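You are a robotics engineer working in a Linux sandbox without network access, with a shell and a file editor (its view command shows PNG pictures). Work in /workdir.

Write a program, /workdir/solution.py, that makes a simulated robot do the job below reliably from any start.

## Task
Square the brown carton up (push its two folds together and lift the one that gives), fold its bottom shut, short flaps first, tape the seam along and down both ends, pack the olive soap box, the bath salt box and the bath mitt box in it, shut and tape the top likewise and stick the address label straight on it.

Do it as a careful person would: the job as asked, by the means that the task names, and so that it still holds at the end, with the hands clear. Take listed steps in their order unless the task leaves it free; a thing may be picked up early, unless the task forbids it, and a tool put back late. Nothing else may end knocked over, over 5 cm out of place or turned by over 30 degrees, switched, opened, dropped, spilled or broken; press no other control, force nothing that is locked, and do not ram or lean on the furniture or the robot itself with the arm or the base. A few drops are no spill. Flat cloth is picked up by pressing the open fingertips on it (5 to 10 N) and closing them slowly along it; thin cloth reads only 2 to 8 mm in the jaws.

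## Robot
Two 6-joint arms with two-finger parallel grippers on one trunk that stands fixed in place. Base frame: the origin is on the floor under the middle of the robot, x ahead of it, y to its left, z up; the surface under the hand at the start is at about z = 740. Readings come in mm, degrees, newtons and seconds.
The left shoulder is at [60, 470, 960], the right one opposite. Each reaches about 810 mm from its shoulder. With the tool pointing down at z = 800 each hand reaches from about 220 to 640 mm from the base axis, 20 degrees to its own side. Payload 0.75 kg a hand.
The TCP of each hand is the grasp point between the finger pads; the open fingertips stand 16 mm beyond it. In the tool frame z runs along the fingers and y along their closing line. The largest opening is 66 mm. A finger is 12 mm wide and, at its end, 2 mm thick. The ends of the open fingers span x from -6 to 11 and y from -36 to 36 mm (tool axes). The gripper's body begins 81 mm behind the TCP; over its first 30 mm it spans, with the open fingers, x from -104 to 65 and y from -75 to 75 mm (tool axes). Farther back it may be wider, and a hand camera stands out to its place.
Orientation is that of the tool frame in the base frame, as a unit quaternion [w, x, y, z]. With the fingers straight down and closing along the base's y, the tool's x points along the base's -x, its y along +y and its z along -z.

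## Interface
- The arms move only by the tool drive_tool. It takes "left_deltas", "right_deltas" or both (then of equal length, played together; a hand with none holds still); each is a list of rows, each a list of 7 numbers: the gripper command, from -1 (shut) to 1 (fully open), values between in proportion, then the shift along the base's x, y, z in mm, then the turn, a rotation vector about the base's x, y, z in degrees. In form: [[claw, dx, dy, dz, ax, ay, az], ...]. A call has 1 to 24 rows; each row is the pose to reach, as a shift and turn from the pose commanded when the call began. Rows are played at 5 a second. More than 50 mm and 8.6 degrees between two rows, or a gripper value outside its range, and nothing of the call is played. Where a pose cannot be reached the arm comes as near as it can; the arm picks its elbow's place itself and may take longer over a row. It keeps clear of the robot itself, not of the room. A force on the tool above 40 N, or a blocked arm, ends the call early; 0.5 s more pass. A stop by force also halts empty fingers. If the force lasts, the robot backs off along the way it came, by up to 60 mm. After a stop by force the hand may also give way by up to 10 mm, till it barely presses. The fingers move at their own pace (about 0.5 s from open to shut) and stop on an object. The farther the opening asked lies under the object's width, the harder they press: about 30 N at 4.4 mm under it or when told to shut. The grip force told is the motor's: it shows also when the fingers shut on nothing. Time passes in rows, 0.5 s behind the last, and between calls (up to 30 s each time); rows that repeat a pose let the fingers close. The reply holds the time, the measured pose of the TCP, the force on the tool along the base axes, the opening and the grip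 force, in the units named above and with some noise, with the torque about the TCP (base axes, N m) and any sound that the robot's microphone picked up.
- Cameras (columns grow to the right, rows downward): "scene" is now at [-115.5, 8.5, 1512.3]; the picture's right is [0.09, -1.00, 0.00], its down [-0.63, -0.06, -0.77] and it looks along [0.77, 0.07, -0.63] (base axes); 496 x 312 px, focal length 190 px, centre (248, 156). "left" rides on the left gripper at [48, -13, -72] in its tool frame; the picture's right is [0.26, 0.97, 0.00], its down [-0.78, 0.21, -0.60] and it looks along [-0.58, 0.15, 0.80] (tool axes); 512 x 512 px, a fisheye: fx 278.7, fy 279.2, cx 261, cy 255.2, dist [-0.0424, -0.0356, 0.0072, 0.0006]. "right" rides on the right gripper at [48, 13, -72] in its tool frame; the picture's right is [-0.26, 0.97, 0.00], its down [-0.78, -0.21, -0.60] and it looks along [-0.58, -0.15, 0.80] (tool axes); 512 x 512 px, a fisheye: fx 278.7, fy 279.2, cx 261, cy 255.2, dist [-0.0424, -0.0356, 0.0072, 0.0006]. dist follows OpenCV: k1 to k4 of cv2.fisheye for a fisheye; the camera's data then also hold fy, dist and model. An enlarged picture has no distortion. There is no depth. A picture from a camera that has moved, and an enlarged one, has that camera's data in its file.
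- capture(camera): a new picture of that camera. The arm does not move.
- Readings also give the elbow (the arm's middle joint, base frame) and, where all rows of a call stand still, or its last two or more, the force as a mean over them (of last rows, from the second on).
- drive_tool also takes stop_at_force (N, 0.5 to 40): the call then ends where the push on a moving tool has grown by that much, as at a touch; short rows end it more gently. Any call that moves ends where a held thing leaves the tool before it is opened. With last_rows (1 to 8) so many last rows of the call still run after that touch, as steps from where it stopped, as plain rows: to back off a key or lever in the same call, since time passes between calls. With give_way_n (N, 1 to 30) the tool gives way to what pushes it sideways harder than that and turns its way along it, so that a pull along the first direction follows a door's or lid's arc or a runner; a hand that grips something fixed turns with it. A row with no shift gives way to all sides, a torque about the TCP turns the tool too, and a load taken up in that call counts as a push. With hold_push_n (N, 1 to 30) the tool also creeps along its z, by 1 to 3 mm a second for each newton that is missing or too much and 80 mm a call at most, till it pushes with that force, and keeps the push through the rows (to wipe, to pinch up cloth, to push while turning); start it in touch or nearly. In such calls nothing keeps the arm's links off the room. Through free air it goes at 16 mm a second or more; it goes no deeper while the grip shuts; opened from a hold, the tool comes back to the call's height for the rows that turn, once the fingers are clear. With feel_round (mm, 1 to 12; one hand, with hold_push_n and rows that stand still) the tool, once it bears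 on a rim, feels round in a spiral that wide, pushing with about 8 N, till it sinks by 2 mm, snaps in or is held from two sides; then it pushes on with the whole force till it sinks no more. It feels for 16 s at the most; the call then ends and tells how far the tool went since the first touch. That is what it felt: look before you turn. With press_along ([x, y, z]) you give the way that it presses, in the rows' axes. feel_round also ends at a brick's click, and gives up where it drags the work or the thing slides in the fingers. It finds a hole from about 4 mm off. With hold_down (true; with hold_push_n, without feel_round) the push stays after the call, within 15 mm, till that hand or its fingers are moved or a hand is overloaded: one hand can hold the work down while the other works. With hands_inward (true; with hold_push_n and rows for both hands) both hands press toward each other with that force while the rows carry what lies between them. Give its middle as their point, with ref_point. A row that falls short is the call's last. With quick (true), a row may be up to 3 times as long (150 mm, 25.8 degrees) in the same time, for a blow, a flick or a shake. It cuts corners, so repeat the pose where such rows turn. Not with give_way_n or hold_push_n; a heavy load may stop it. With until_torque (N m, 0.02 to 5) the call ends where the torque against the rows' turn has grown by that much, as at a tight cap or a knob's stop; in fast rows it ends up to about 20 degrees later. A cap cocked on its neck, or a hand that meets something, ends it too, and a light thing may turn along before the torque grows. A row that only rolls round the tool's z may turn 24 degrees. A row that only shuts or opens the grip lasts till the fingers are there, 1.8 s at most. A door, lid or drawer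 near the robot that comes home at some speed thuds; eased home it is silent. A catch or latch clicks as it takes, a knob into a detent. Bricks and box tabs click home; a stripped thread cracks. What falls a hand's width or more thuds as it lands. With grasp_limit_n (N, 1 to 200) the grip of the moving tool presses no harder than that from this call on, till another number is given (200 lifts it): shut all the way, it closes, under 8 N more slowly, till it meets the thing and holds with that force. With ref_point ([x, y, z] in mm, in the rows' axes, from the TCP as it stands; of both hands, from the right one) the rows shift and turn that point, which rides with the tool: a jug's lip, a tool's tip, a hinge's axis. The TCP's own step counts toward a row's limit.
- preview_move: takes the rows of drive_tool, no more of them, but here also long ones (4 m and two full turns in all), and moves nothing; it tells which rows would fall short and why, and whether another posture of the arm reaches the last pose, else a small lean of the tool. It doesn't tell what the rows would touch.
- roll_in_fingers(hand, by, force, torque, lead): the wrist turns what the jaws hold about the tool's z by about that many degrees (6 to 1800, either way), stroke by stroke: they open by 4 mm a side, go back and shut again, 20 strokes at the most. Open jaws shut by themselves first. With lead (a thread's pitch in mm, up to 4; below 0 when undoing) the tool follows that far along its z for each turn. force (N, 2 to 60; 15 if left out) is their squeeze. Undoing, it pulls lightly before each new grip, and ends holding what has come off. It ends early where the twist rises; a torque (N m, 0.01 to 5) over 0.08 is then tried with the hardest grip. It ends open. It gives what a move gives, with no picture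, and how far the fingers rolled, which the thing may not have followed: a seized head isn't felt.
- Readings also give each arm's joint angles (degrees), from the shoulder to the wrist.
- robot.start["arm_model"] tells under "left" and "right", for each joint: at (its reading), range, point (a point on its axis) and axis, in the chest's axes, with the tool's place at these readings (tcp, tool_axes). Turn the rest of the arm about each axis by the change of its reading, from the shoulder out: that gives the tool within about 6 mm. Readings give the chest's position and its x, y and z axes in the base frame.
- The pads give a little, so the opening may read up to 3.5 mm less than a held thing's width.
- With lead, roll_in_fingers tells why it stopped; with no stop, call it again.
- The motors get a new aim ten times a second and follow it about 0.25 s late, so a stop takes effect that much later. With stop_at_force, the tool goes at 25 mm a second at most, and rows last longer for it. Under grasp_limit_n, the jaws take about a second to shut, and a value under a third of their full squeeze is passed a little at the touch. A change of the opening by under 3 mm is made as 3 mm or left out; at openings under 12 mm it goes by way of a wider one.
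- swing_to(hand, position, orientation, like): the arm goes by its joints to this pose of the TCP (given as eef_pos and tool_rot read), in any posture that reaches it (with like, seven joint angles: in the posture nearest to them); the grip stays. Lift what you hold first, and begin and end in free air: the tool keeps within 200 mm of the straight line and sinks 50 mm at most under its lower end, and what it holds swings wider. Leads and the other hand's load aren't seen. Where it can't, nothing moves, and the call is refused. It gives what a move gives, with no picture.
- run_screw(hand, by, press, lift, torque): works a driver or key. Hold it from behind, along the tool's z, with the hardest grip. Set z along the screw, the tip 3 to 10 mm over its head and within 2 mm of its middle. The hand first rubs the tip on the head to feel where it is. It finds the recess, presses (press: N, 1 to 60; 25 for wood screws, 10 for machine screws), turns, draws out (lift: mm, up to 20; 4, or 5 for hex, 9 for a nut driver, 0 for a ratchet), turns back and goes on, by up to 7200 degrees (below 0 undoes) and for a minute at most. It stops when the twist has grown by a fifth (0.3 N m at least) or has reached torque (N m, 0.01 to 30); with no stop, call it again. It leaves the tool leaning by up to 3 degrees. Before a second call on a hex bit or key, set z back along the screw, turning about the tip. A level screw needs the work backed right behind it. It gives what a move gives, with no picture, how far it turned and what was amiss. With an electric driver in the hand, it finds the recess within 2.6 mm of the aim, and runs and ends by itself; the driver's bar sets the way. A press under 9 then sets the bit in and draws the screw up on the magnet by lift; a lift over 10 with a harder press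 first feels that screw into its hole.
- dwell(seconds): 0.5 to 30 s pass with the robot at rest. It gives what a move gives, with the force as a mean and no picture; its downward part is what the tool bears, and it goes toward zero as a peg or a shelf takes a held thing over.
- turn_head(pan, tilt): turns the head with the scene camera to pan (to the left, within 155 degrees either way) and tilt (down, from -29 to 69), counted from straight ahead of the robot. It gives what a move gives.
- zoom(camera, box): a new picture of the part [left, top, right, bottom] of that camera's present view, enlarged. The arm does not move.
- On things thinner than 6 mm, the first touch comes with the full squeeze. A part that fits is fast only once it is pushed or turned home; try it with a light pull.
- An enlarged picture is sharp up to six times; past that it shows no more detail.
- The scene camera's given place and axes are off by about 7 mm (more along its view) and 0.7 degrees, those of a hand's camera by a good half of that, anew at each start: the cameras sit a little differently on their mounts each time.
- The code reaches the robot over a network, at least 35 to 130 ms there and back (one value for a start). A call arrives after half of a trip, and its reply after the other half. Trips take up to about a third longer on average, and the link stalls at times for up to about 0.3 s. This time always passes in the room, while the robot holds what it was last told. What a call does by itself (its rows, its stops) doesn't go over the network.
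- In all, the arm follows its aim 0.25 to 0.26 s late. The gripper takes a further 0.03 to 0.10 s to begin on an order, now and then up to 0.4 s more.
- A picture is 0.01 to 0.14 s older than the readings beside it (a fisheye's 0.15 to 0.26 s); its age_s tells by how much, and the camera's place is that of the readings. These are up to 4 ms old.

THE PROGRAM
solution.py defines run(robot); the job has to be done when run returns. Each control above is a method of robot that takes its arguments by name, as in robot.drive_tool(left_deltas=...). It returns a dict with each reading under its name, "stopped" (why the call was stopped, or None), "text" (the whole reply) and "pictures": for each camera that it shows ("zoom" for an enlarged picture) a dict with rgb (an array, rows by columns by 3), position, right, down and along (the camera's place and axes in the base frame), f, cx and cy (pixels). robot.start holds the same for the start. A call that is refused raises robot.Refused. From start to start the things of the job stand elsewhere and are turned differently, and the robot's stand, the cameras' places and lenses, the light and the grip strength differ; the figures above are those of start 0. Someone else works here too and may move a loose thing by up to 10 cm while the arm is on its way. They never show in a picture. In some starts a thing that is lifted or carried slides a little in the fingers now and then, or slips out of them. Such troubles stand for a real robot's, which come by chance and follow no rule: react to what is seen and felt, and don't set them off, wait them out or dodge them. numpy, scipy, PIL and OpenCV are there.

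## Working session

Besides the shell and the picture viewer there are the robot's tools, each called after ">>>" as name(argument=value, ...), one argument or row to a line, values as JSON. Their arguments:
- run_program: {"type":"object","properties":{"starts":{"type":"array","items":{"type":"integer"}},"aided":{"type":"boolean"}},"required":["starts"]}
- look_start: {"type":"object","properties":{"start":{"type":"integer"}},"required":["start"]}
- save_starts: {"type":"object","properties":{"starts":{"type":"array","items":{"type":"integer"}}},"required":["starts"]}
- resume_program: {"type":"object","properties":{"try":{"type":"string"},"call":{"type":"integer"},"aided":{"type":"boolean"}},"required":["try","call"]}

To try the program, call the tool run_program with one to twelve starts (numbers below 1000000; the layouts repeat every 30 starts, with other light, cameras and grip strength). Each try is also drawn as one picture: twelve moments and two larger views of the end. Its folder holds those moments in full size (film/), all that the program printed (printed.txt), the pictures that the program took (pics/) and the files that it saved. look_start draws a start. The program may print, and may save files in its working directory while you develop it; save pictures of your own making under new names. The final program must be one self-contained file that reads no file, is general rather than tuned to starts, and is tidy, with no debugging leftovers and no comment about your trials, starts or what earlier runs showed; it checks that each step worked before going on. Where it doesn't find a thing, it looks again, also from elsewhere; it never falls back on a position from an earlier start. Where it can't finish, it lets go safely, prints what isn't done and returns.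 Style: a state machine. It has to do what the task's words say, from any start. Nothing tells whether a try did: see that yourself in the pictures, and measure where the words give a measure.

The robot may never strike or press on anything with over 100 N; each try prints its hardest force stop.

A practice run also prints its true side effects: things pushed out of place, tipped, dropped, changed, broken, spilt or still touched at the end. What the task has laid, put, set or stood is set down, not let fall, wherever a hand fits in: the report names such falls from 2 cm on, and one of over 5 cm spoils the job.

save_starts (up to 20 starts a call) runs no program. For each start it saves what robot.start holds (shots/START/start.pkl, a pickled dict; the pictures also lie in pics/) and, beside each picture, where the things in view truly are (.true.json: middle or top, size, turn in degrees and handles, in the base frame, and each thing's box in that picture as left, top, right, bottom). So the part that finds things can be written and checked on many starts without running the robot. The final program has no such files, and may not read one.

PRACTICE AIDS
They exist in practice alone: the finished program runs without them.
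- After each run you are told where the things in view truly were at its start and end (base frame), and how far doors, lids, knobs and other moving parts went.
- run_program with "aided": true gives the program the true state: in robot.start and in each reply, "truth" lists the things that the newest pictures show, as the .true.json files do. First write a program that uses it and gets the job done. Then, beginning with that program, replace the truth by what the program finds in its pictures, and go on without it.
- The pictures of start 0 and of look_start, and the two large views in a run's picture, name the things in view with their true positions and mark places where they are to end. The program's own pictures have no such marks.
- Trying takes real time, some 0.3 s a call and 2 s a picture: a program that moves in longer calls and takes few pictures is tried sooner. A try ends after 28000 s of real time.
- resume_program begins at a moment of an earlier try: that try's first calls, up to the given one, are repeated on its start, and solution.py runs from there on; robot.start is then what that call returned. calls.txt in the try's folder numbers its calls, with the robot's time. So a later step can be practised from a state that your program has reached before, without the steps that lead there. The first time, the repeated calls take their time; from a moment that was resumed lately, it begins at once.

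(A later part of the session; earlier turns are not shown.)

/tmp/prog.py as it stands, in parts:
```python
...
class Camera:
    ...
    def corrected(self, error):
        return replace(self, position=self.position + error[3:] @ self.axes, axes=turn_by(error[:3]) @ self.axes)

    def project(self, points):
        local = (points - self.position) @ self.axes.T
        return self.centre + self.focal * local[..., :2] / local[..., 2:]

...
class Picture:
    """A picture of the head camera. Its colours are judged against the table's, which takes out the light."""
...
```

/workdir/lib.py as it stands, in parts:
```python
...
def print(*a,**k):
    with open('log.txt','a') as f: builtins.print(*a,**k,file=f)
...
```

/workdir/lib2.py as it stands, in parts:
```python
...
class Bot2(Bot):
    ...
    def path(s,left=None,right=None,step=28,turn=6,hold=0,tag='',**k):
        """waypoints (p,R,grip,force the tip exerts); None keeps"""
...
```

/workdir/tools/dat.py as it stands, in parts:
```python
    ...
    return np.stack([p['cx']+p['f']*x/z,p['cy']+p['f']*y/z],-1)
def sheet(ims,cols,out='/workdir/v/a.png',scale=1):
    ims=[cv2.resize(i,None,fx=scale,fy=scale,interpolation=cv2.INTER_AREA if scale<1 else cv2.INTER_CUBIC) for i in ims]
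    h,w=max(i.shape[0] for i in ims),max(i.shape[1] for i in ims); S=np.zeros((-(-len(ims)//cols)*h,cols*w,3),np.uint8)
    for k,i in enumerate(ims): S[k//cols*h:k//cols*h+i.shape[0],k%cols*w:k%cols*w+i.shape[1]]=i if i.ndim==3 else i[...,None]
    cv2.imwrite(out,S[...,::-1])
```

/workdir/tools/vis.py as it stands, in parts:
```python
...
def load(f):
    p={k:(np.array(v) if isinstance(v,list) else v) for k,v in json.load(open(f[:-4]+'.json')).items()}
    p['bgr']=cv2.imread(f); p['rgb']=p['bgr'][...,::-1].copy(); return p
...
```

>>> run_program(
  starts=[3,1,4,9,12,16],
  aided=true,
)

```text
start 3: the program ran to its end; ended at 878 s after 496 calls; force stops 1, the hardest at 40 N; side effects: none; picture: runs/072_start3/film.png
truly, at the start (base frame, mm): olive soap box middle [395.0, 375.0, 776.0], turned -132.0 degrees; brown carton inside top [439.0, 23.0, 813.0], turned -89.0 degrees; bath salt box middle [426.0, 293.0, 781.0], turned -132.0 degrees; bath mitt box middle [507.0, 267.0, 779.0], turned -132.0 degrees; address label middle [475.0, -552.0, 815.0], turned -69.0 degrees; brown carton back bottom flap middle [400.0, -118.0, 751.0], turned to 0.0 degrees (shut 90.0, open 0.0); brown carton back wall middle [484.0, -116.0, 751.0], turned to 178.0 degrees (shut 90.0, open 0.0); brown carton front bottom flap middle [397.0, 22.0, 742.0], turned to 0.0 degrees (shut 90.0, open 0.0); brown carton left bottom flap middle [400.0, 52.0, 748.0], turned to 0.0 degrees (shut 90.0, open 0.0); brown carton left wall middle [480.0, 54.0, 748.0], turned to 2.0 degrees (shut 90.0, open 0.0); brown carton back top flap middle [568.0, -114.0, 751.0], turned to 0.0 degrees (shut 90.0, open 0.0); red tape gun middle [432.0, -338.0, 769.0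], turned -8.0 degrees; gift board middle [439.0, 308.0, 744.0], turned -132.0 degrees; brown carton front top flap middle [565.0, 26.0, 742.0], turned to 0.0 degrees (shut 90.0, open 0.0); brown carton left top flap middle [560.0, 56.0, 748.0], turned to 0.0 degrees (shut 90.0, open 0.0)
truly, at the end (base frame, mm): brown carton middle [326.0, -42.0, 790.0], turned 152.0 degrees; olive soap box middle [351.0, 15.0, 771.0], turned 63.0 degrees; brown carton inside top [360.0, 21.0, 748.0], turned 152.0 degrees; bath salt box middle [406.0, -22.0, 780.0], turned 63.0 degrees; bath mitt box middle [310.0, 39.0, 778.0], turned 62.0 degrees; address label middle [356.0, -19.0, 840.0], turned -118.0 degrees; label feeder middle [511.0, -538.0, 777.0], turned -69.0 degrees
truly, parts that move: brown carton back bottom flap turns from 90 (shut) to 0 (open) degrees: 0 at the start, -87.6 to 90.4 on the way, 90 at the end; brown carton back wall turns from 90 (shut) to 0 (open) degrees: 178 at the start, 45 to 178 on the way, 91.7 at the end; brown carton front bottom flap turns from 90 (shut) to 0 (open) degrees: 0 at the start, -0.4 to 90.7 on the way, 90 at the end; brown carton left bottom flap turns from 90 (shut) to 0 (open) degrees: 0 at the start, -1.4 to 120.8 on the way, 89.7 at the end; brown carton left wall turns from 90 (shut) to 0 (open) degrees: 2 at the start, 2 to 135 on the way, 88.3 at the end; brown carton back top flap turns from 90 (shut) to 0 (open) degrees: 0 at the start, -1.6 to 90.3 on the way, 90.3 at the end; brown carton front top flap turns from 90 (shut) to 0 (open) degrees: 0 at the start, -1.6 to 90.6 on the way, 90.3 at the end; brown carton left top flap turns from 90 (shut) to 0 (open) degrees: 0 at the start, -2.6 to 107.9 on the way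, 89.9 at the end

start 1: the program ran to its end; ended at 179 s after 123 calls; force stops 0; side effects: parcel front bottom is still touched; picture: runs/072_start1/film.png
truly, at the start (base frame, mm): brown carton middle [513.0, 124.0, 742.0], turned -95.0 degrees; olive soap box middle [603.0, 348.0, 776.0], turned 19.0 degrees; brown carton inside top [472.0, 128.0, 813.0], turned -95.0 degrees; bath salt box middle [616.0, 435.0, 781.0], turned 19.0 degrees; bath mitt box middle [558.0, 497.0, 779.0], turned 19.0 degrees; address label middle [478.0, -431.0, 815.0], turned -99.0 degrees; brown carton back bottom flap middle [417.0, -7.0, 751.0], turned to 0.0 degrees (shut 90.0, open 0.0); brown carton front bottom flap middle [430.0, 132.0, 742.0], turned to 0.0 degrees (shut 90.0, open 0.0); brown carton back wall middle [500.0, -15.0, 751.0], turned to 178.0 degrees (shut 90.0, open 0.0); brown carton left bottom flap middle [437.0, 161.0, 748.0], turned to 0.0 degrees (shut 90.0, open 0.0); brown carton left wall middle [516.0, 154.0, 748.0], turned to 2.0 degrees (shut 90.0, open 0.0); brown carton back top flap middle [584.0, -23.0, 751.0], turned to 0.0 degrees (shut 90.0, open 0.0); red tape gun middle [531.0, -242.0, 769.0], turned -1.0 degrees; brown carton front top flap middle [597.0, 116.0, 742.0], turned to 0.0 degrees (shut 90.0, open 0.0)
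truly, at the end (base frame, mm): brown carton middle [192.0, 688.0, 985.0], turned 0.0 degrees; olive soap box middle [679.0, 425.0, 776.0], turned -31.0 degrees; brown carton inside top [192.0, 740.0, 1050.0], turned 0.0 degrees; bath salt box middle [641.0, 512.0, 781.0], turned -44.0 degrees; bath mitt box middle [559.0, 565.0, 760.0], turned -10.0 degrees; address label middle [478.0, -431.0, 815.0], turned -99.0 degrees; brown carton front bottom flap middle [192.0, 656.0, 1062.0], turned to -2.9 degrees (shut 90.0, open 0.0); brown carton right bottom flap middle [346.0, 701.0, 1077.0], turned to -1.4 degrees (shut 90.0, open 0.0); brown carton left bottom flap middle [143.0, 706.0, 1077.0], turned to 0.0 degrees (shut 90.0, open 0.0); brown carton back bottom flap middle [298.0, 772.0, 1098.0], turned to -42.2 degrees (shut 90.0, open 0.0); brown carton right wall middle [346.0, 731.0, 1002.0], turned to 41.0 degrees (shut 90.0, open 0.0); brown carton back wall middle [298.0, 777.0, 1020.0], turned to 139.0 degrees (shut 90.0, open 0.0); brown carton left wall middle [144.0, 735.0, 1003.0], turned to 41.0 degrees (shut 90.0, open 0.0); brown carton front top flap middle [192.0, 718.0, 907.0], turned to -1.5 degrees (shut 90.0, open 0.0); brown carton right top flap middle [347.0, 760.0, 928.0], turned to -0.0 degrees (shut 90.0, open 0.0); brown carton back top flap middle [298.0, 808.0, 942.0], turned to 0.0 degrees (shut 90.0, open 0.0)
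truly, parts that move: brown carton back bottom flap turns from 90 (shut) to 0 (open) degrees: 0 at the start, -85.7 to 0.6 on the way, -42.2 at the end; brown carton front bottom flap turns from 90 (shut) to 0 (open) degrees: 0 at the start, -2.9 to 0.9 on the way, -2.9 at the end; brown carton back wall turns from 90 (shut) to 0 (open) degrees: 178 at the start, 79.6 to 178 on the way, 139 at the end; brown carton left bottom flap turns from 90 (shut) to 0 (open) degrees: 0 at the start, 0 to 0 on the way, 0 at the end; brown carton left wall turns from 90 (shut) to 0 (open) degrees: 2 at the start, 2 to 100.4 on the way, 41 at the end; brown carton back top flap turns from 90 (shut) to 0 (open) degrees: 0 at the start, 0 to 0 on the way, 0 at the end; brown carton front top flap turns from 90 (shut) to 0 (open) degrees: 0 at the start, -1.5 to 0.8 on the way, -1.5 at the end; brown carton left top flap turns from 90 (shut) to 0 (open) degrees: 0 at the start, 0 to 1.5 on the way, 1.5 at the end

start 4: the program ran to its end; ended at 180 s after 133 calls; force stops 0; side effects: parcel salt on the floor; parcel mitt on the floor; parcel front bottom is still touched; picture: runs/072_start4/film.png
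truly, at the start (base frame, mm): brown carton middle [388.0, 116.0, 742.0], turned -79.0 degrees; olive soap box middle [460.0, 409.0, 776.0], turned -14.0 degrees; brown carton inside top [347.0, 108.0, 813.0], turned -79.0 degrees; bath salt box middle [518.0, 475.0, 781.0], turned -14.0 degrees; bath mitt box middle [503.0, 559.0, 779.0], turned -14.0 degrees; address label middle [424.0, -371.0, 815.0], turned -83.0 degrees; brown carton back bottom flap middle [333.0, -37.0, 751.0], turned to 0.0 degrees (shut 90.0, open 0.0); brown carton back wall middle [416.0, -21.0, 751.0], turned to 178.0 degrees (shut 90.0, open 0.0); brown carton front bottom flap middle [306.0, 100.0, 742.0], turned to 0.0 degrees (shut 90.0, open 0.0); brown carton back top flap middle [498.0, -4.0, 751.0], turned to 0.0 degrees (shut 90.0, open 0.0); brown carton left bottom flap middle [304.0, 130.0, 748.0], turned to 0.0 degrees (shut 90.0, open 0.0); brown carton left wall middle [382.0, 146.0, 748.0], turned to 2.0 degrees (shut 90.0, open 0.0); brown carton front top flap middle [470.0, 133.0, 742.0], turned to 0.0 degrees (shut 90.0, open 0.0); red tape gun middle [483.0, -173.0, 769.0], turned 3.0 degrees; brown carton left top flap middle [461.0, 162.0, 748.0], turned to 0.0 degrees (shut 90.0, open 0.0); gift board middle [498.0, 480.0, 744.0], turned -14.0 degrees
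truly, at the end (base frame, mm): brown carton middle [200.0, 689.0, 986.0], turned 0.0 degrees; olive soap box middle [458.0, 452.0, 776.0], turned 40.0 degrees; bath salt box middle [178.0, 754.0, 35.0], turned 30.0 degrees; bath mitt box middle [471.0, 1093.0, 15.0], turned 62.0 degrees; address label middle [424.0, -371.0, 815.0], turned -83.0 degrees; brown carton front bottom flap middle [199.0, 656.0, 1063.0], turned to -2.6 degrees (shut 90.0, open 0.0); brown carton left bottom flap middle [152.0, 703.0, 1077.0], turned to 0.0 degrees (shut 90.0, open 0.0); brown carton back bottom flap middle [307.0, 768.0, 1099.0], turned to -39.7 degrees (shut 90.0, open 0.0); brown carton back wall middle [308.0, 775.0, 1021.0], turned to 141.0 degrees (shut 90.0, open 0.0); brown carton left wall middle [153.0, 733.0, 1003.0], turned to 39.0 degrees (shut 90.0, open 0.0); brown carton front top flap middle [200.0, 721.0, 908.0], turned to 0.0 degrees (shut 90.0, open 0.0); brown carton back top flap middle [308.0, 806.0, 943.0], turned to 0.0 degrees (shut 90.0, open 0.0); brown carton left top flap middle [153.0, 762.0, 929.0], turned to 1.5 degrees (shut 90.0, open 0.0)
truly, parts that move: brown carton back bottom flap turns from 90 (shut) to 0 (open) degrees: 0 at the start, -80.1 to 0.6 on the way, -39.7 at the end; brown carton back wall turns from 90 (shut) to 0 (open) degrees: 178 at the start, 80.3 to 178 on the way, 141 at the end; brown carton front bottom flap turns from 90 (shut) to 0 (open) degrees: 0 at the start, -2.6 to 1.1 on the way, -2.6 at the end; brown carton back top flap turns from 90 (shut) to 0 (open) degrees: 0 at the start, 0 to 0 on the way, 0 at the end; brown carton left bottom flap turns from 90 (shut) to 0 (open) degrees: 0 at the start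, 0 to 0 on the way, 0 at the end; brown carton left wall turns from 90 (shut) to 0 (open) degrees: 2 at the start, 2 to 99.7 on the way, 39 at the end; brown carton front top flap turns from 90 (shut) to 0 (open) degrees: 0 at the start, 0 to 1.3 on the way, 0 at the end; brown carton left top flap turns from 90 (shut) to 0 (open) degrees: 0 at the start, 0 to 1.5 on the way, 1.5 at the end

start 9: the program ran to its end; ended at 173 s after 123 calls; force stops 0; side effects: none; picture: runs/072_start9/film.png
truly, at the start (base frame, mm): olive soap box middle [493.0, 191.0, 776.0], turned -11.0 degrees; brown carton inside top [414.0, -46.0, 813.0], turned -72.0 degrees; bath salt box middle [547.0, 260.0, 781.0], turned -11.0 degrees; bath mitt box middle [527.0, 344.0, 779.0], turned -11.0 degrees; address label middle [462.0, -558.0, 815.0], turned -67.0 degrees; brown carton back bottom flap middle [417.0, -192.0, 751.0], turned to 0.0 degrees (shut 90.0, open 0.0); brown carton front bottom flap middle [374.0, -59.0, 742.0], turned to 0.0 degrees (shut 90.0, open 0.0); brown carton left bottom flap middle [369.0, -29.0, 748.0], turned to 0.0 degrees (shut 90.0, open 0.0); brown carton back wall middle [497.0, -166.0, 751.0], turned to 178.0 degrees (shut 90.0, open 0.0); brown carton left wall middle [445.0, -4.0, 748.0], turned to 2.0 degrees (shut 90.0, open 0.0); red tape gun middle [433.0, -336.0, 769.0], turned -14.0 degrees; brown carton back top flap middle [577.0, -141.0, 751.0], turned to 0.0 degrees (shut 90.0, open 0.0); brown carton left top flap middle [521.0, 20.0, 748.0], turned to 0.0 degrees (shut 90.0, open 0.0); brown carton front top flap middle [534.0, -8.0, 742.0], turned to 0.0 degrees (shut 90.0, open 0.0)
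truly, at the end (base frame, mm): brown carton middle [470.0, 57.0, 746.0], turned -85.0 degrees; olive soap box middle [493.0, 191.0, 776.0], turned -11.0 degrees; brown carton inside top [427.0, 51.0, 817.0], turned -85.0 degrees; bath salt box middle [547.0, 261.0, 781.0], turned -11.0 degrees; bath mitt box middle [527.0, 344.0, 779.0], turned -11.0 degrees; address label middle [462.0, -558.0, 815.0], turned -67.0 degrees; label feeder middle [497.0, -543.0, 777.0], turned -67.0 degrees
truly, parts that move: brown carton back bottom flap turns from 90 (shut) to 0 (open) degrees: 0 at the start, -0.5 to 2.5 on the way, -0.5 at the end; brown carton front bottom flap turns from 90 (shut) to 0 (open) degrees: 0 at the start, 0 to 2.1 on the way, 1 at the end; brown carton left bottom flap turns from 90 (shut) to 0 (open) degrees: 0 at the start, -1.6 to 0 on the way, -1 at the end; brown carton back wall turns from 90 (shut) to 0 (open) degrees: 178 at the start, 178 to 178 on the way, 178 at the end; brown carton left wall turns from 90 (shut) to 0 (open) degrees: 2 at the start, 2 to 2 on the way, 2 at the end; brown carton back top flap turns from 90 (shut) to 0 (open) degrees: 0 at the start, -1.3 to 0 on the way, -1.3 at the end; brown carton left top flap turns from 90 (shut) to 0 (open) degrees: 0 at the start, -0.3 to 0 on the way, -0.3 at the end; brown carton front top flap turns from 90 (shut) to 0 (open) degrees: 0 at the start, 0 to 0.7 on the way, 0.7 at the end

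start 12: the program ran to its end; ended at 179 s after 128 calls; force stops 0; side effects: parcel front bottom is still touched; picture: runs/072_start12/film.png
truly, at the start (base frame, mm): brown carton middle [385.0, 28.0, 742.0], turned -84.0 degrees; olive soap box middle [571.0, 327.0, 776.0], turned 115.0 degrees; brown carton inside top [343.0, 24.0, 813.0], turned -84.0 degrees; bath salt box middle [484.0, 330.0, 781.0], turned 115.0 degrees; bath mitt box middle [428.0, 266.0, 779.0], turned 115.0 degrees; address label middle [405.0, -483.0, 815.0], turned -67.0 degrees; brown carton back bottom flap middle [317.0, -120.0, 751.0], turned to 0.0 degrees (shut 90.0, open 0.0); brown carton back wall middle [400.0, -111.0, 751.0], turned to 178.0 degrees (shut 90.0, open 0.0); brown carton front bottom flap middle [302.0, 19.0, 742.0], turned to 0.0 degrees (shut 90.0, open 0.0); brown carton left bottom flap middle [302.0, 49.0, 748.0], turned to 0.0 degrees (shut 90.0, open 0.0); brown carton left wall middle [382.0, 58.0, 748.0], turned to 2.0 degrees (shut 90.0, open 0.0); brown carton back top flap middle [484.0, -102.0, 751.0], turned to 0.0 degrees (shut 90.0, open 0.0); brown carton front top flap middle [468.0, 38.0, 742.0], turned to 0.0 degrees (shut 90.0, open 0.0); brown carton left top flap middle [461.0, 67.0, 748.0], turned to 0.0 degrees (shut 90.0, open 0.0); red tape gun middle [446.0, -283.0, 769.0], turned -7.0 degrees; gift board middle [492.0, 312.0, 744.0], turned 115.0 degrees
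truly, at the end (base frame, mm): brown carton middle [185.0, 683.0, 988.0], turned 0.0 degrees; olive soap box middle [639.0, 403.0, 758.0], turned 127.0 degrees; bath salt box middle [483.0, 369.0, 781.0], turned 141.0 degrees; bath mitt box middle [427.0, 273.0, 779.0], turned 119.0 degrees; address label middle [405.0, -483.0, 815.0], turned -67.0 degrees; brown carton front bottom flap middle [184.0, 651.0, 1066.0], turned to -2.9 degrees (shut 90.0, open 0.0); brown carton back bottom flap middle [288.0, 770.0, 1102.0], turned to -42.5 degrees (shut 90.0, open 0.0); brown carton left bottom flap middle [135.0, 701.0, 1081.0], turned to 0.0 degrees (shut 90.0, open 0.0); brown carton back wall middle [288.0, 774.0, 1024.0], turned to 138.0 degrees (shut 90.0, open 0.0); brown carton left wall middle [136.0, 730.0, 1006.0], turned to 42.0 degrees (shut 90.0, open 0.0); brown carton front top flap middle [186.0, 713.0, 910.0], turned to -0.2 degrees (shut 90.0, open 0.0); brown carton back top flap middle [289.0, 805.0, 946.0], turned to 0.2 degrees (shut 90.0, open 0.0); brown carton left top flap middle [137.0, 758.0, 931.0], turned to 1.1 degrees (shut 90.0, open 0.0); label feeder middle [440.0, -468.0, 777.0], turned -67.0 degrees
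truly, parts that move: brown carton back bottom flap turns from 90 (shut) to 0 (open) degrees: 0 at the start, -86.8 to 0.6 on the way, -42.5 at the end; brown carton back wall turns from 90 (shut) to 0 (open) degrees: 178 at the start, 80.2 to 178 on the way, 138 at the end; brown carton front bottom flap turns from 90 (shut) to 0 (open) degrees: 0 at the start, -2.9 to 0.8 on the way, -2.9 at the end; brown carton left bottom flap turns from 90 (shut) to 0 (open) degrees: 0 at the start, 0 to 0 on the way, 0 at the end; brown carton left wall turns from 90 (shut) to 0 (open) degrees: 2 at the start, 2 to 99.8 on the way, 42 at the end; brown carton back top flap turns from 90 (shut) to 0 (open) degrees: 0 at the start, 0 to 0.2 on the way, 0.2 at the end; brown carton front top flap turns from 90 (shut) to 0 (open) degrees: 0 at the start, -0.2 to 1 on the way, -0.2 at the end; brown carton left top flap turns from 90 (shut) to 0 (open) degrees: 0 at the start, 0 to 1.1 on the way, 1.1 at the end

start 16: the program ran to its end; ended at 182 s after 133 calls; force stops 0; side effects: parcel front bottom is still touched; picture: runs/072_start16/film.png
truly, at the start (base frame, mm): brown carton middle [400.0, 15.0, 742.0], turned -64.0 degrees; olive soap box middle [431.0, 401.0, 776.0], turned -169.0 degrees; brown carton inside top [362.0, -4.0, 813.0], turned -64.0 degrees; bath salt box middle [407.0, 317.0, 781.0], turned -169.0 degrees; bath mitt box middle [457.0, 247.0, 779.0], turned -169.0 degrees; address label middle [439.0, -510.0, 815.0], turned -118.0 degrees; brown carton back bottom flap middle [387.0, -148.0, 751.0], turned to 0.0 degrees (shut 90.0, open 0.0); brown carton front bottom flap middle [325.0, -23.0, 742.0], turned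 to 0.0 degrees (shut 90.0, open 0.0); brown carton left top flap middle [459.0, 77.0, 748.0], turned to 0.0 degrees (shut 90.0, open 0.0); brown carton left bottom flap middle [315.0, 6.0, 748.0], turned to 0.0 degrees (shut 90.0, open 0.0); brown carton left wall middle [387.0, 42.0, 748.0], turned to 2.0 degrees (shut 90.0, open 0.0); brown carton back wall middle [462.0, -111.0, 751.0], turned to 178.0 degrees (shut 90.0, open 0.0); gift board middle [427.0, 320.0, 744.0], turned -169.0 degrees; brown carton front top flap middle [475.0, 52.0, 742.0], turned to 0.0 degrees (shut 90.0, open 0.0); brown carton back top flap middle [537.0, -74.0, 751.0], turned to 0.0 degrees (shut 90.0, open 0.0); red tape gun middle [441.0, -326.0, 769.0], turned -11.0 degrees
truly, at the end (base frame, mm): brown carton middle [180.0, 687.0, 989.0], turned 1.0 degrees; olive soap box middle [431.0, 401.0, 776.0], turned -169.0 degrees; bath salt box middle [438.0, 335.0, 781.0], turned 179.0 degrees; bath mitt box middle [452.0, 274.0, 763.0], turned -169.0 degrees; address label middle [439.0, -510.0, 815.0], turned -118.0 degrees; brown carton front bottom flap middle [181.0, 654.0, 1066.0], turned to -2.2 degrees (shut 90.0, open 0.0); brown carton left bottom flap middle [130.0, 702.0, 1082.0], turned to 0.0 degrees (shut 90.0, open 0.0); brown carton back bottom flap middle [282.0, 773.0, 1104.0], turned to -42.0 degrees (shut 90.0, open 0.0); brown carton back wall middle [283.0, 779.0, 1026.0], turned to 138.1 degrees (shut 90.0, open 0.0); brown carton left wall middle [130.0, 732.0, 1008.0], turned to 41.9 degrees (shut 90.0, open 0.0); brown carton front top flap middle [180.0, 719.0, 911.0], turned to 0.8 degrees (shut 90.0, open 0.0); brown carton back top flap middle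 [282.0, 811.0, 948.0], turned to 0.0 degrees (shut 90.0, open 0.0); brown carton left top flap middle [130.0, 763.0, 933.0], turned to 0.0 degrees (shut 90.0, open 0.0); label feeder middle [473.0, -528.0, 777.0], turned -118.0 degrees
truly, parts that move: brown carton back bottom flap turns from 90 (shut) to 0 (open) degrees: 0 at the start, -84.2 to 0 on the way, -42 at the end; brown carton front bottom flap turns from 90 (shut) to 0 (open) degrees: 0 at the start, -2.2 to 0.8 on the way, -2.2 at the end; brown carton left top flap turns from 90 (shut) to 0 (open) degrees: 0 at the start, 0 to 0 on the way, 0 at the end; brown carton left bottom flap turns from 90 (shut) to 0 (open) degrees: 0 at the start, 0 to 0 on the way, 0 at the end; brown carton left wall turns from 90 (shut) to 0 (open) degrees: 2 at the start, 2 to 99.8 on the way, 41.9 at the end; brown carton back wall turns from 90 (shut) to 0 (open) degrees: 178 at the start, 80.2 to 178 on the way, 138.1 at the end; brown carton front top flap turns from 90 (shut) to 0 (open) degrees: 0 at the start, 0 to 0.8 on the way, 0.8 at the end; brown carton back top flap turns from 90 (shut) to 0 (open) degrees: 0 at the start, 0 to 0 on the way, 0 at the end
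```

```bash
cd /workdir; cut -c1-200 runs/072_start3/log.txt
```

```text
== calibrate @0
  calib [np.int64(19), np.int64(20)] [ -0.6  -0.4  -0.2   1.2   2.8 -15.9] [-0.  -0.1 -0.1  0.7 -0.3 -0.4] [-0.7 -0.2  0.1  1.1  1.   0.5] []
== survey @46
  flat[48] mid(484,-47,746) u-90 uz=0 vz=0 th=2 B(0,0,0,0) T(0,0,0,0)  err(3,-1,0) yaw-1 tilt0
  tape gun[51] (436,-339) -9 None
  soap box[53] (398,374) 48 err(3,-1) 0
  salt box[55] (429,292) 46 err(3,-1) -2
  mitt box[57] (511,266) 47 err(4,-1) -1
  lane 252.0 728
== slide_flat @57
  look[74] mid(456,-29,746) u-91 uz=0 vz=0 th=2 B(0,0,0,0) T(0,0,0,0) 
== slide_flat @74
== raise_flap @74
  look[94] mid(462,-31,746) u-90 uz=0 vz=0 th=2 B(0,0,9,0) T(0,0,0,0)  ERR(5,-2,-1) yaw-0 th0 {(2, -1): 52}
== open_carton @94
  pushed[112] mid(454,56,813) u-89 uz=0 vz=0 th=100 B(0,-2,-43,0) T(0,0,0,0)
  calib [np.int64(19), np.int64(20)] [ -0.6  -0.4  -0.2   1.1   2.6 -15.8] [-0.  -0.1 -0.1  0.7 -0.3 -0.4] [-0.8 -0.2  0.   1.2  1.   0.5] [np.float64(-0.0), np.float64(0.1)]
  look[121] mid(521,4,787) u-95 uz=0 vz=0 th=38 B(0,0,-39,0) T(0,0,0,0)  err(1,-5,0) yaw0 tilt0
== make_room @121
  carried[127] mid(448,-62,798) u-90 uz=-0 vz=-1 th=49 B(0,-1,-38,0) T(0,0,0,0)
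  look[133] mid(450,-56,788) u-90 uz=0 vz=0 th=39 B(0,0,-39,0) T(0,0,0,0)  err(0,-2,0) yaw0 tilt0
== square @133
  pushed[147] mid(451,60,793) u-87 uz=-0 vz=-0 th=135 B(0,-1,-39,0) T(1,0,0,0)
  look[156] mid(550,49,813) u-103 uz=0 vz=0 th=91 B(0,0,-39,0) T(0,0,0,0)  err(3,0,0) yaw-0 tilt0
== stand_up @156
  carried[163] mid(366,4,890) u-30 uz=-1 vz=-79 th=90 B(0,-1,-49,-1) T(0,0,0,0)
  look[168] mid(366,-4,858) u-30 uz=0 vz=-90 th=89 B(0,0,-42,0) T(0,0,0,0)  err(3,0,-1) yaw0 tilt90
== fold_short_flaps @168
  folded[174] mid(367,-5,859) u-29 uz=-0 vz=-90 th=87 B(0,111,-39,110) T(-2,0,3,0)
  over[178] mid(367,-5,859) u-29 uz=-0 vz=-90 th=87 B(0,111,-39,106) T(-2,0,3,0)
  held[181] mid(366,-5,859) u-29 uz=-0 vz=-90 th=87 B(0,97,-39,104) T(-1,0,2,0)
== fold_near_flap @181
  look[190] mid(368,-6,858) u-29 uz=0 vz=-90 th=88 B(93,90,-42,90) T(0,0,0,0)  ERR(3,-1,0) yaw0 th-0 
== fold_far_flap @190
  shut[197] mid(365,-5,858) u-29 uz=-0 vz=-90 th=88 B(90,90,90,90) T(-1,0,2,0)
  look[203] mid(363,-7,858) u-29 uz=0 vz=-90 th=87 B(54,90,54,90) T(0,0,0,0)  err(-2,-1,-1) yaw0 tilt90
== take_gun @203
  tape gun[205] (436,-339) -9 None
  roller[213] u,w,z (-57,2,31) lean 5 rips 0 true-believed in gun axes(-5,0,-5) tilt 94 w21.7
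== hold_flaps @213
  look[217] mid(363,-8,858) u-29 uz=0 vz=-90 th=88 B(90,90,90,90) T(0,0,0,0)  ERR(0,-1,0) yaw0 th-1 
== tape_first_end @217
[222] drive R p(476,-50,1071) e[-12.3  19.7  -3.5] F(6,0,-10) w24.4 heard: rip
[223] drive R p(476,-49,1080) e[-12.5  20.1  -4.3] F(7,1,-10) w24.4 heard: rip
[225] drive R p(476,-48,1101) e[-12.8  21.4  -3. ] F(7,0,-11) w24.6 heard: rip
  roller[227] u,w,z (89,1,12) lean -16 rips 3 true-believed in gun axes(-1,-1,-5) tilt 94 w21.8
== tape_seam @227
[233] drive R p(370,1,1111) e[ 28.8 -11.5  -0.6] F(8,6,5) w21.8 heard: snap, rip, rip
[234] drive R p(331,22,1106) e[-10.1   9.4  -5.5] F(4,5,-2) w21.8 heard: rip
  roller[235] u,w,z (210,-6,4) lean -10 rips 6 true-believed in gun axes(-2,-2,-3) tilt 92 w21.8
== tape_last_end @235
[238] drive R p(124,147,995) e[12.6  7.7  1.2] F(-7,15,-6) w24.6 heard: rip
  roller[240] u,w,z (197,8,-36) lean 71 rips 7 true-believed in gun axes(-1,-13,4) tilt 96 w24.6
== cut_tape @240
[241] drive R p(230,79,1145) e[-20.4  17.1 -22.3] F(0,3,-7) w22.0 heard: snap
== return_gun @243
  look[255] mid(363,-9,858) u-29 uz=0 vz=-90 th=88 B(93,90,93,90) T(0,0,0,0)  err(0,-1,-1) yaw-0 tilt90
== turn_over @255
  lifted[261] mid(363,-7,891) u-29 uz=0 vz=-89 th=88 B(90,90,90,90) T(1,0,0,0)
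  half[263] mid(358,2,908) u-14 uz=-82 vz=-8 th=88 B(90,90,90,90) T(1,0,0,0)
  over[266] mid(408,-5,790) u17 uz=0 vz=-90 th=88 B(90,90,90,90) T(3,0,3,0)
[267] drive L p(420,80,840) e[8.1 1.1 8. ] F(2,-1,-1) w0.0 R p(357,-85,846) e[-0.9  3.9 13. ] F(1,0,-1) w0.0 stopped in row 4 (right hand): the force on the tool passed its limit at 40 N (the readings
  look[272] mid(394,-5,792) u162 uz=-0 vz=90 th=89 B(93,90,93,90) T(0,0,0,0)  err(1,-1,2) yaw0 tilt90
== draw_near @272
  carried[278] mid(358,23,791) u153 uz=-0 vz=90 th=88 B(93,90,90,90) T(2,0,0,0)
  look[283] mid(357,22,792) u152 uz=-0 vz=90 th=90 B(93,90,93,90) T(0,0,0,0)  err(-3,1,2) yaw0 tilt90
== pack @283
  soap box[285] (399,376) 46 err(4,1) -2
tip [346.9   5.5 846. ] [ 58.  44.  61.   3.  74. -61.]
  box[304] slot,w (-2,-9) [744.0, 800.0] yaw 1 tilt 0
  box[309] slot,w (-2,-8) [744.0, 800.0] yaw 1 tilt 0
  look[311] mid(357,22,792) u152 uz=-0 vz=90 th=89 B(93,90,93,90) T(0,0,0,0)  err(-2,0,2) yaw0 tilt90
== pack @311
  salt box[313] (429,292) 46 err(3,-2) -2
tip [390.9 -18.1 845.3] [ 57.  47.  56.  -2.  67. -61.]
  box[331] slot,w (55,-15) [751.0, 825.0] yaw 1 tilt 11
  box[336] slot,w (64,-16) [747.0, 813.0] yaw 1 tilt 0
  look[338] mid(361,20,792) u152 uz=-0 vz=90 th=90 B(93,90,93,90) T(0,0,0,0)  err(1,-1,2) yaw0 tilt90
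== pack @338
  mitt box[340] (510,266) 48 err(3,-2) -0
tip [307.4  25.2 844.8] [ 58.  43.  63.   8.  81. -61.]
  box[357] slot,w (-49,-6) [757.0, 826.0] yaw 1 tilt 10
  box[362] slot,w (-53,-7) [747.0, 809.0] yaw 0 tilt 0
  look[364] mid(361,21,792) u152 uz=-0 vz=90 th=90 B(93,90,93,90) T(0,0,0,0)  err(0,0,2) yaw-0 tilt90
== fold_short_flaps @364
  folded[370] mid(358,22,790) u152 uz=-0 vz=90 th=88 B(90,90,90,90) T(1,105,0,108)
  over[373] mid(358,22,790) u152 uz=-0 vz=90 th=88 B(90,90,90,90) T(1,99,-2,108)
  held[376] mid(358,22,790) u152 uz=-0 vz=90 th=88 B(90,90,90,90) T(1,97,-2,95)
== fold_near_flap @376
  look[387] mid(355,21,792) u152 uz=-0 vz=90 th=92 B(93,90,93,90) T(90,90,-3,90)  ERR(-3,-1,1) yaw1 th3 
== fold_far_flap @387
  shut[394] mid(358,22,790) u152 uz=-0 vz=90 th=88 B(90,90,90,90) T(90,90,90,90)
  look[400] mid(356,21,792) u152 uz=-0 vz=90 th=90 B(93,90,93,90) T(54,90,54,90)  err(-5,0,2) yaw0 tilt90
== take_gun @400
  tape gun[402] (446,-341) -10 None
  roller[414] u,w,z (-53,-1,32) lean 4 rips 7 true-believed in gun axes(-5,0,-5) tilt 93 w21.7
== hold_flaps @414
  look[418] mid(356,20,792) u152 uz=-0 vz=90 th=90 B(93,90,93,90) T(90,90,90,90)  ERR(-2,-1,2) yaw0 th1 
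== tape_first_end @418
[422] drive R p(468,-24,978) e[-14.1  16.   -9.3] F(11,4,-7) w23.8 heard: rip
[423] drive R p(468,-23,991) e[-14.2  17.4  -6.7] F(5,1,-11) w23.9 heard: rip
[424] drive R p(468,-22,1000) e[-14.4  18.1  -7.3] F(6,0,-10) w23.9 heard: snap, rip
[425] drive R p(469,-21,1011) e[-13.4  19.1  -6.6] F(6,2,-10) w23.9 heard: rip
[427] drive R p(468,-21,1032) e[-14.1  18.8  -6. ] F(8,1,-11) w23.9 heard: rip
[428] drive R p(448,-16,1037) e[-1.9  6.3 -1.1] F(8,6,1) w21.7 heard: snap, rip
  roller[429] u,w,z (84,-1,9) lean -14 rips 13 true-believed in gun axes(-1,-2,-5) tilt 95 w21.7
== tape_seam @429
[435] drive R p(362,29,1042) e[27.8 -9.8 -2.7] F(8,5,1) w21.8 heard: rip, rip, rip
[436] drive R p(323,48,1039) e[-11.3   8.7  -5.7] F(2,4,-2) w21.8 heard: rip
  roller[437] u,w,z (206,-7,2) lean -9 rips 17 true-believed in gun axes(-2,-2,-3) tilt 93 w21.8
== tape_last_end @437
[440] drive R p(121,167,936) e[13.5  7.1 -0.8] F(-5,7,-4) w25.1 heard: rip
[441] drive R p(121,166,914) e[14.   7.   5.1] F(-3,-4,0) w25.2 heard: snap, rip, rip
  roller[442] u,w,z (193,9,-34) lean 69 rips 20 true-believed in gun axes(-2,-14,6) tilt 95 w25.2
== cut_tape @442
[443] drive R p(224,103,1080) e[-19.1  15.6 -21.1] F(0,4,-8) w21.8 heard: snap
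== return_gun @445
  look[457] mid(356,20,792) u152 uz=-0 vz=90 th=90 B(93,90,93,90) T(93,90,93,90)  err(-3,-1,2) yaw-0 tilt90
== take_label @457
  ss label[459] (474,-554) -70 err(-1,-2) -2
(33, 18, 90) 1 (42, 18, 90) 1
  label[463] (475,-552,815) yaw -69.0 tilt 0 [814.0, 816.0] tip (444,-564,815) w 21.7 place (360,-22,843) -118
  label[465] (477,-551,823) yaw -69.0 tilt 0 [815.0, 831.0] tip (448,-564,822) w 0.1 place (360,-22,843) -118
  label[467] (399,-579,839) yaw -70.0 tilt 40 [810.0, 867.0] tip (376,-589,858) w 0.1 place (360,-22,843) -118
  label[469] (409,-576,905) yaw -70.0 tilt 39 [877.0, 933.0] tip (385,-586,924) w 0.1 place (360,-22,843) -118
== lay_label @469
  label[475] (350,-15,911) yaw -118.0 tilt 48 [878.0, 944.0] tip (331,-9,933) w 0.1 place (360,-22,843) -118
  label[477] (359,-21,870) yaw -118.0 tilt 42 [840.0, 900.0] tip (338,-13,890) w 0.1 place (360,-22,843) -118
  label[479] (359,-21,850) yaw -118.0 tilt 2 [840.0, 861.0] tip (332,-10,850) w 0.1 place (360,-22,843) -118
== press_label @479
  label[483] (359,-21,850) yaw -118.0 tilt 0 [839.0, 860.0] tip (332,-9,850) w 0.1 place (360,-22,843) -118
  label[486] (356,-19,841) yaw -118.0 tilt 0 [839.0, 842.0] tip (310,3,853) w 10.2 place (360,-22,843) -118
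== smooth_label @489
  label[496] (356,-19,840) yaw -118.0 tilt 0 [839.0, 841.0] tip (250,-649,1084) w 30.2 place (360,-22,843) -118
== None @496
```

```bash
cd /workdir && for s in 1 9 12; do echo "#### $s"; cut -c1-230 runs/072_start$s/log.txt; done; grep -h -A8 '== open_carton' runs/072_start{4,16}/log.txt | cut -c1-200
```

```text
#### 1
== calibrate @0
  calib [np.int64(20), np.int64(18)] [ 0.3  0.5  0.6  4.2  6.6 -5.7] [-1.3 -0.1  0.2  2.5  0.1 -1.1] [ 0.8  0.2  0.2 -1.4 -2.3 -1.5] []
== survey @46
  flat[48] mid(508,55,746) u-96 uz=0 vz=0 th=2 B(0,0,0,0) T(0,0,0,0)  err(2,1,0) yaw-0 tilt0
  tape gun[51] (540,-238) -1 None
  soap box[53] (603,351) 20 err(0,3) 1
  salt box[55] (616,438) 18 err(0,3) -1
  mitt box[57] (557,500) 20 err(-1,3) 1
  lane 302.0 774
== slide_flat @57
  look[75] mid(470,11,746) u-88 uz=0 vz=0 th=2 B(0,0,0,0) T(0,0,0,0)  err(3,2,0) yaw-0 tilt0
== slide_flat @75
== raise_flap @75
  look[96] mid(472,7,746) u-88 uz=0 vz=0 th=2 B(0,0,66,0) T(0,0,0,0)  ERR(4,2,-1) yaw0 th0 {(2, -1): 108}
== open_carton @96
  pushed[114] mid(463,91,813) u-87 uz=0 vz=-0 th=100 B(0,-2,-42,0) T(0,0,0,0)
  calib [np.int64(20), np.int64(18)] [ 0.2  0.5  0.6  3.7  7.2 -6.2] [-1.4 -0.1  0.1  2.5  0.1 -1.1] [ 0.9 -0.   0.2 -1.4 -2.3 -1.5] [np.float64(-0.0), np.float64(-0.6)]
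  look[123] mid(563,427,793) u-161 uz=0 vz=0 th=45 B(0,0,-48,0) T(0,0,0,0)  ERR(318,-305,-210) yaw-161 th4 
== make_room @123
!! Trouble("the work is out of the left arm's reach") ['make_room:1354', 'carry_by_flap:1338', 'choose:1121']
#### 9
== calibrate @0
  calib [np.int64(19), np.int64(20)] [-1.2 -0.  -0.6  4.7  3.9 11.8] [-0.5  0.2 -0.   1.8 -0.5  0.3] [-0.9  0.5  0.3  1.7  0.1 -1.6] []
== survey @46
  flat[48] mid(476,-101,746) u-72 uz=0 vz=0 th=2 B(0,0,0,0) T(0,0,0,0)  err(0,-1,0) yaw-0 tilt0
  tape gun[51] (435,-335) -14 None
  soap box[53] (494,190) 169 err(1,-1) -0
  salt box[55] (547,259) 170 err(0,-1) 0
  mitt box[57] (528,341) 167 err(1,-3) -2
  lane 250.0 684
== slide_flat @57
  look[77] mid(463,-48,746) u-92 uz=0 vz=0 th=2 B(0,0,0,0) T(0,0,0,0) 
== slide_flat @77
== raise_flap @77
  look[96] mid(462,-48,746) u-92 uz=0 vz=0 th=2 B(0,0,0,0) T(0,0,0,0)  ERR(0,2,0) yaw-1 th0 
== open_carton @96
  pushed[114] mid(475,-13,748) u-85 uz=-2 vz=0 th=2 B(1,0,0,-1) T(1,0,-1,0)
  calib [np.int64(19), np.int64(20)] [-1.1 -0.  -0.6  4.7  2.7 11.8] [-0.6  0.3 -0.1  1.9 -0.5  0.2] [-0.9  0.4  0.4  1.8  0.1 -1.6] [np.float64(2.8), np.float64(-4.6)]
  look[123] mid(476,-12,746) u-87 uz=0 vz=0 th=2 B(0,0,0,0) T(0,0,0,0)  err(3,1,-4) yaw-2 tilt2
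== make_room @123
!! Trouble("the work is out of the left arm's reach") ['make_room:1354', 'carry_by_flap:1338', 'choose:1121']
#### 12
== calibrate @0
  calib [np.int64(20), np.int64(18)] [-0.2 -0.1  0.2  1.8  1.3 -6.6] [ 0.6 -0.1  0.  -1.5 -0.3  0.7] [ 1.6 -0.1 -0.1 -3.8 -0.8 -4.6] []
== survey @46
  flat[48] mid(396,-41,746) u-85 uz=0 vz=0 th=2 B(0,0,0,0) T(0,0,0,0)  err(5,1,0) yaw-1 tilt0
  tape gun[51] (456,-283) -7 None
  soap box[53] (575,328) 115 err(4,1) 0
  salt box[55] (486,331) 115 err(2,1) -0
  mitt box[57] (431,268) 115 err(3,2) -0
  lane 222.0 684
== slide_flat @57
  look[72] mid(452,-28,746) u-90 uz=0 vz=0 th=2 B(0,0,0,0) T(0,0,0,0)  err(6,0,0) yaw-2 tilt0
== slide_flat @72
== raise_flap @72
  look[92] mid(457,-29,746) u-89 uz=0 vz=0 th=2 B(0,0,6,0) T(0,0,0,0)  ERR(7,-1,-1) yaw0 th0 {(2, -1): 49}
== open_carton @92
  pushed[109] mid(449,58,813) u-89 uz=0 vz=-0 th=100 B(0,-4,-43,0) T(0,0,0,0)
  calib [np.int64(20), np.int64(18)] [-0.1 -0.1  0.2  1.6  0.1 -5.6] [ 0.6  0.1  0.1 -1.4 -0.4  0.7] [ 1.6  0.1 -0.  -3.8 -0.8 -4.6] [np.float64(0.7), np.float64(0.3)]
!! Trouble('the carton is not to be seen') ['open_carton:1317', 'shear:1314', 'carton:79', 'carton:1059', 'search:1000']
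== open_carton @95
  pushed[114] mid(462,154,813) u-89 uz=0 vz=-0 th=100 B(0,0,-40,0) T(0,0,0,0)
[120] swing L p(260,654,1100) e[10.3  4.3  0.4] F(0,1,-5) w0.0 heard: thud, thud
  calib [np.int64(20), np.int64(17)] [-0.7  0.7  0.6  4.7  5.   5.4] [-0.8 -0.1  0.4  0.7  1.9  1.1] [ 0.8  0.1 -0.3 -0.7 -0.1  2.4] [np.float64(-0.1), np.float64(0.2)]
!! Trouble('the carton is not to be seen') ['open_carton:1317', 'shear:1314', 'carton:79', 'carton:1059', 'search:1000']
--
== open_carton @96
  pushed[114] mid(452,62,813) u-91 uz=0 vz=-0 th=100 B(0,-1,-42,0) T(0,0,0,0)
  calib [np.int64(19), np.int64(19)] [-0.3 -0.5 -0.5 -3.1 -0.   6. ] [ 0.4  0.1  0.3 -0.1 -2.2 -4. ] [-0.9 -0.1  0.   1.3  0.7 -2.6] [np.float64(1.0), np.float64(-0.2)]
!! Trouble('the carton is not to be seen') ['open_carton:1317', 'shear:1314', 'carton:79', 'carton:1059', 'search:1000']
```

```bash
cd /workdir && cat > tools/rec.py <<'E'
"""rec.py: load records of a run"""
import sys,pickle,glob; sys.path.insert(0,'/workdir')
from dev import *
import builtins; print=builtins.print
def recs(run):
    o=[]
    with open(f'/workdir/runs/{run}/rec.pkl','rb') as f:
        while True:
            try: o.append(pickle.load(f))
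            except EOFError: return o
def pic(r): return Picture(r['camera'].corrected(r['error']),r['rgb'],r['col'])
def sheet(ims,cols,out='/workdir/v/a.png',scale=1):
    ims=[cv2.resize(np.ascontiguousarray(i),None,fx=scale,fy=scale,interpolation=cv2.INTER_AREA if scale<1 else cv2.INTER_CUBIC) for i in ims]
    h,w=max(i.shape[0] for i in ims),max(i.shape[1] for i in ims); ims=[np.pad(i,((0,h-i.shape[0]),(0,w-i.shape[1]),(0,0))) for i in ims]
    while len(ims)%cols: ims.append(ims[0]*0)
    cv2.imwrite(out,np.vstack([np.hstack(ims[i:i+cols]) for i in range(0,len(ims),cols)])[...,::-1])
def tag(im,t): im=np.ascontiguousarray(im).copy(); cv2.putText(im,str(t),(4,16),0,0.55,(255,255,0),2); return im
def draw(im,cam,faces,col=(0,255,0)):
    for f in faces: cv2.polylines(im,[np.round(16*cam.project(f)).astype(np.int32)],True,col,1,cv2.LINE_AA,4)
    return im
E
python3 - <<'E'
import sys; sys.path.insert(0,'/workdir/tools')
from rec import *
ims=[]
for s in (3,12,1):
    R=recs(f'072_start{s}'); print([(r['call'],r['kind']) for r in R][:10], R[0]['rgb'].shape)
    for r in R:
        if 90<=r['call']<=114: ims.append(tag(r['rgb'],f"{s} {r['call']}"))
sheet(ims,2,scale=1.4)
E
ls runs/072_start12/film | head -20; sed -n 93,120p runs/072_start12/calls.txt | cut -c1-120
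```

```text
[(48, 'flat'), (51, 'red tape gun'), (53, 'olive soap box'), (55, 'bath salt box'), (57, 'bath mitt box'), (74, 'carton'), (94, 'carton'), (112, 'note'), (121, 'carton'), (127, 'note')] (312, 496, 3)
[(48, 'flat'), (51, 'red tape gun'), (53, 'olive soap box'), (55, 'bath salt box'), (57, 'bath mitt box'), (72, 'carton'), (92, 'carton'), (109, 'note'), (128, 'carton')] (312, 496, 3)
[(48, 'flat'), (51, 'red tape gun'), (53, 'olive soap box'), (55, 'bath salt box'), (57, 'bath mitt box'), (75, 'carton'), (96, 'carton'), (114, 'note'), (123, 'carton')] (312, 496, 3)
00_0s.png
01_12s.png
02_24s.png
03_43s.png
04_61s.png
05_79s.png
06_90s.png
07_110s.png
08_132s.png
09_155s.png
10_173s.png
11_179s.png
93 133.2 s swing_to
94 134.8 s drive_tool
95 135.8 s drive_tool
96 137.1 s drive_tool
97 138.1 s drive_tool
98 139.7 s drive_tool
99 141.5 s swing_to
100 143.0 s drive_tool
101 143.8 s drive_tool
102 145.0 s drive_tool
103 146.0 s drive_tool
104 147.2 s drive_tool
105 148.0 s drive_tool
106 149.7 s drive_tool
107 155.1 s drive_tool
108 158.1 s drive_tool
109 158.2 s zoom
110 162.3 s drive_tool
111 163.9 s drive_tool
112 165.1 s drive_tool
113 166.6 s drive_tool
114 168.8 s swing_to
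115 171.9 s swing_to
116 172.9 s zoom
117 173.2 s zoom
118 173.6 s zoom
119 175.2 s turn_head
120 175.3 s capture
```

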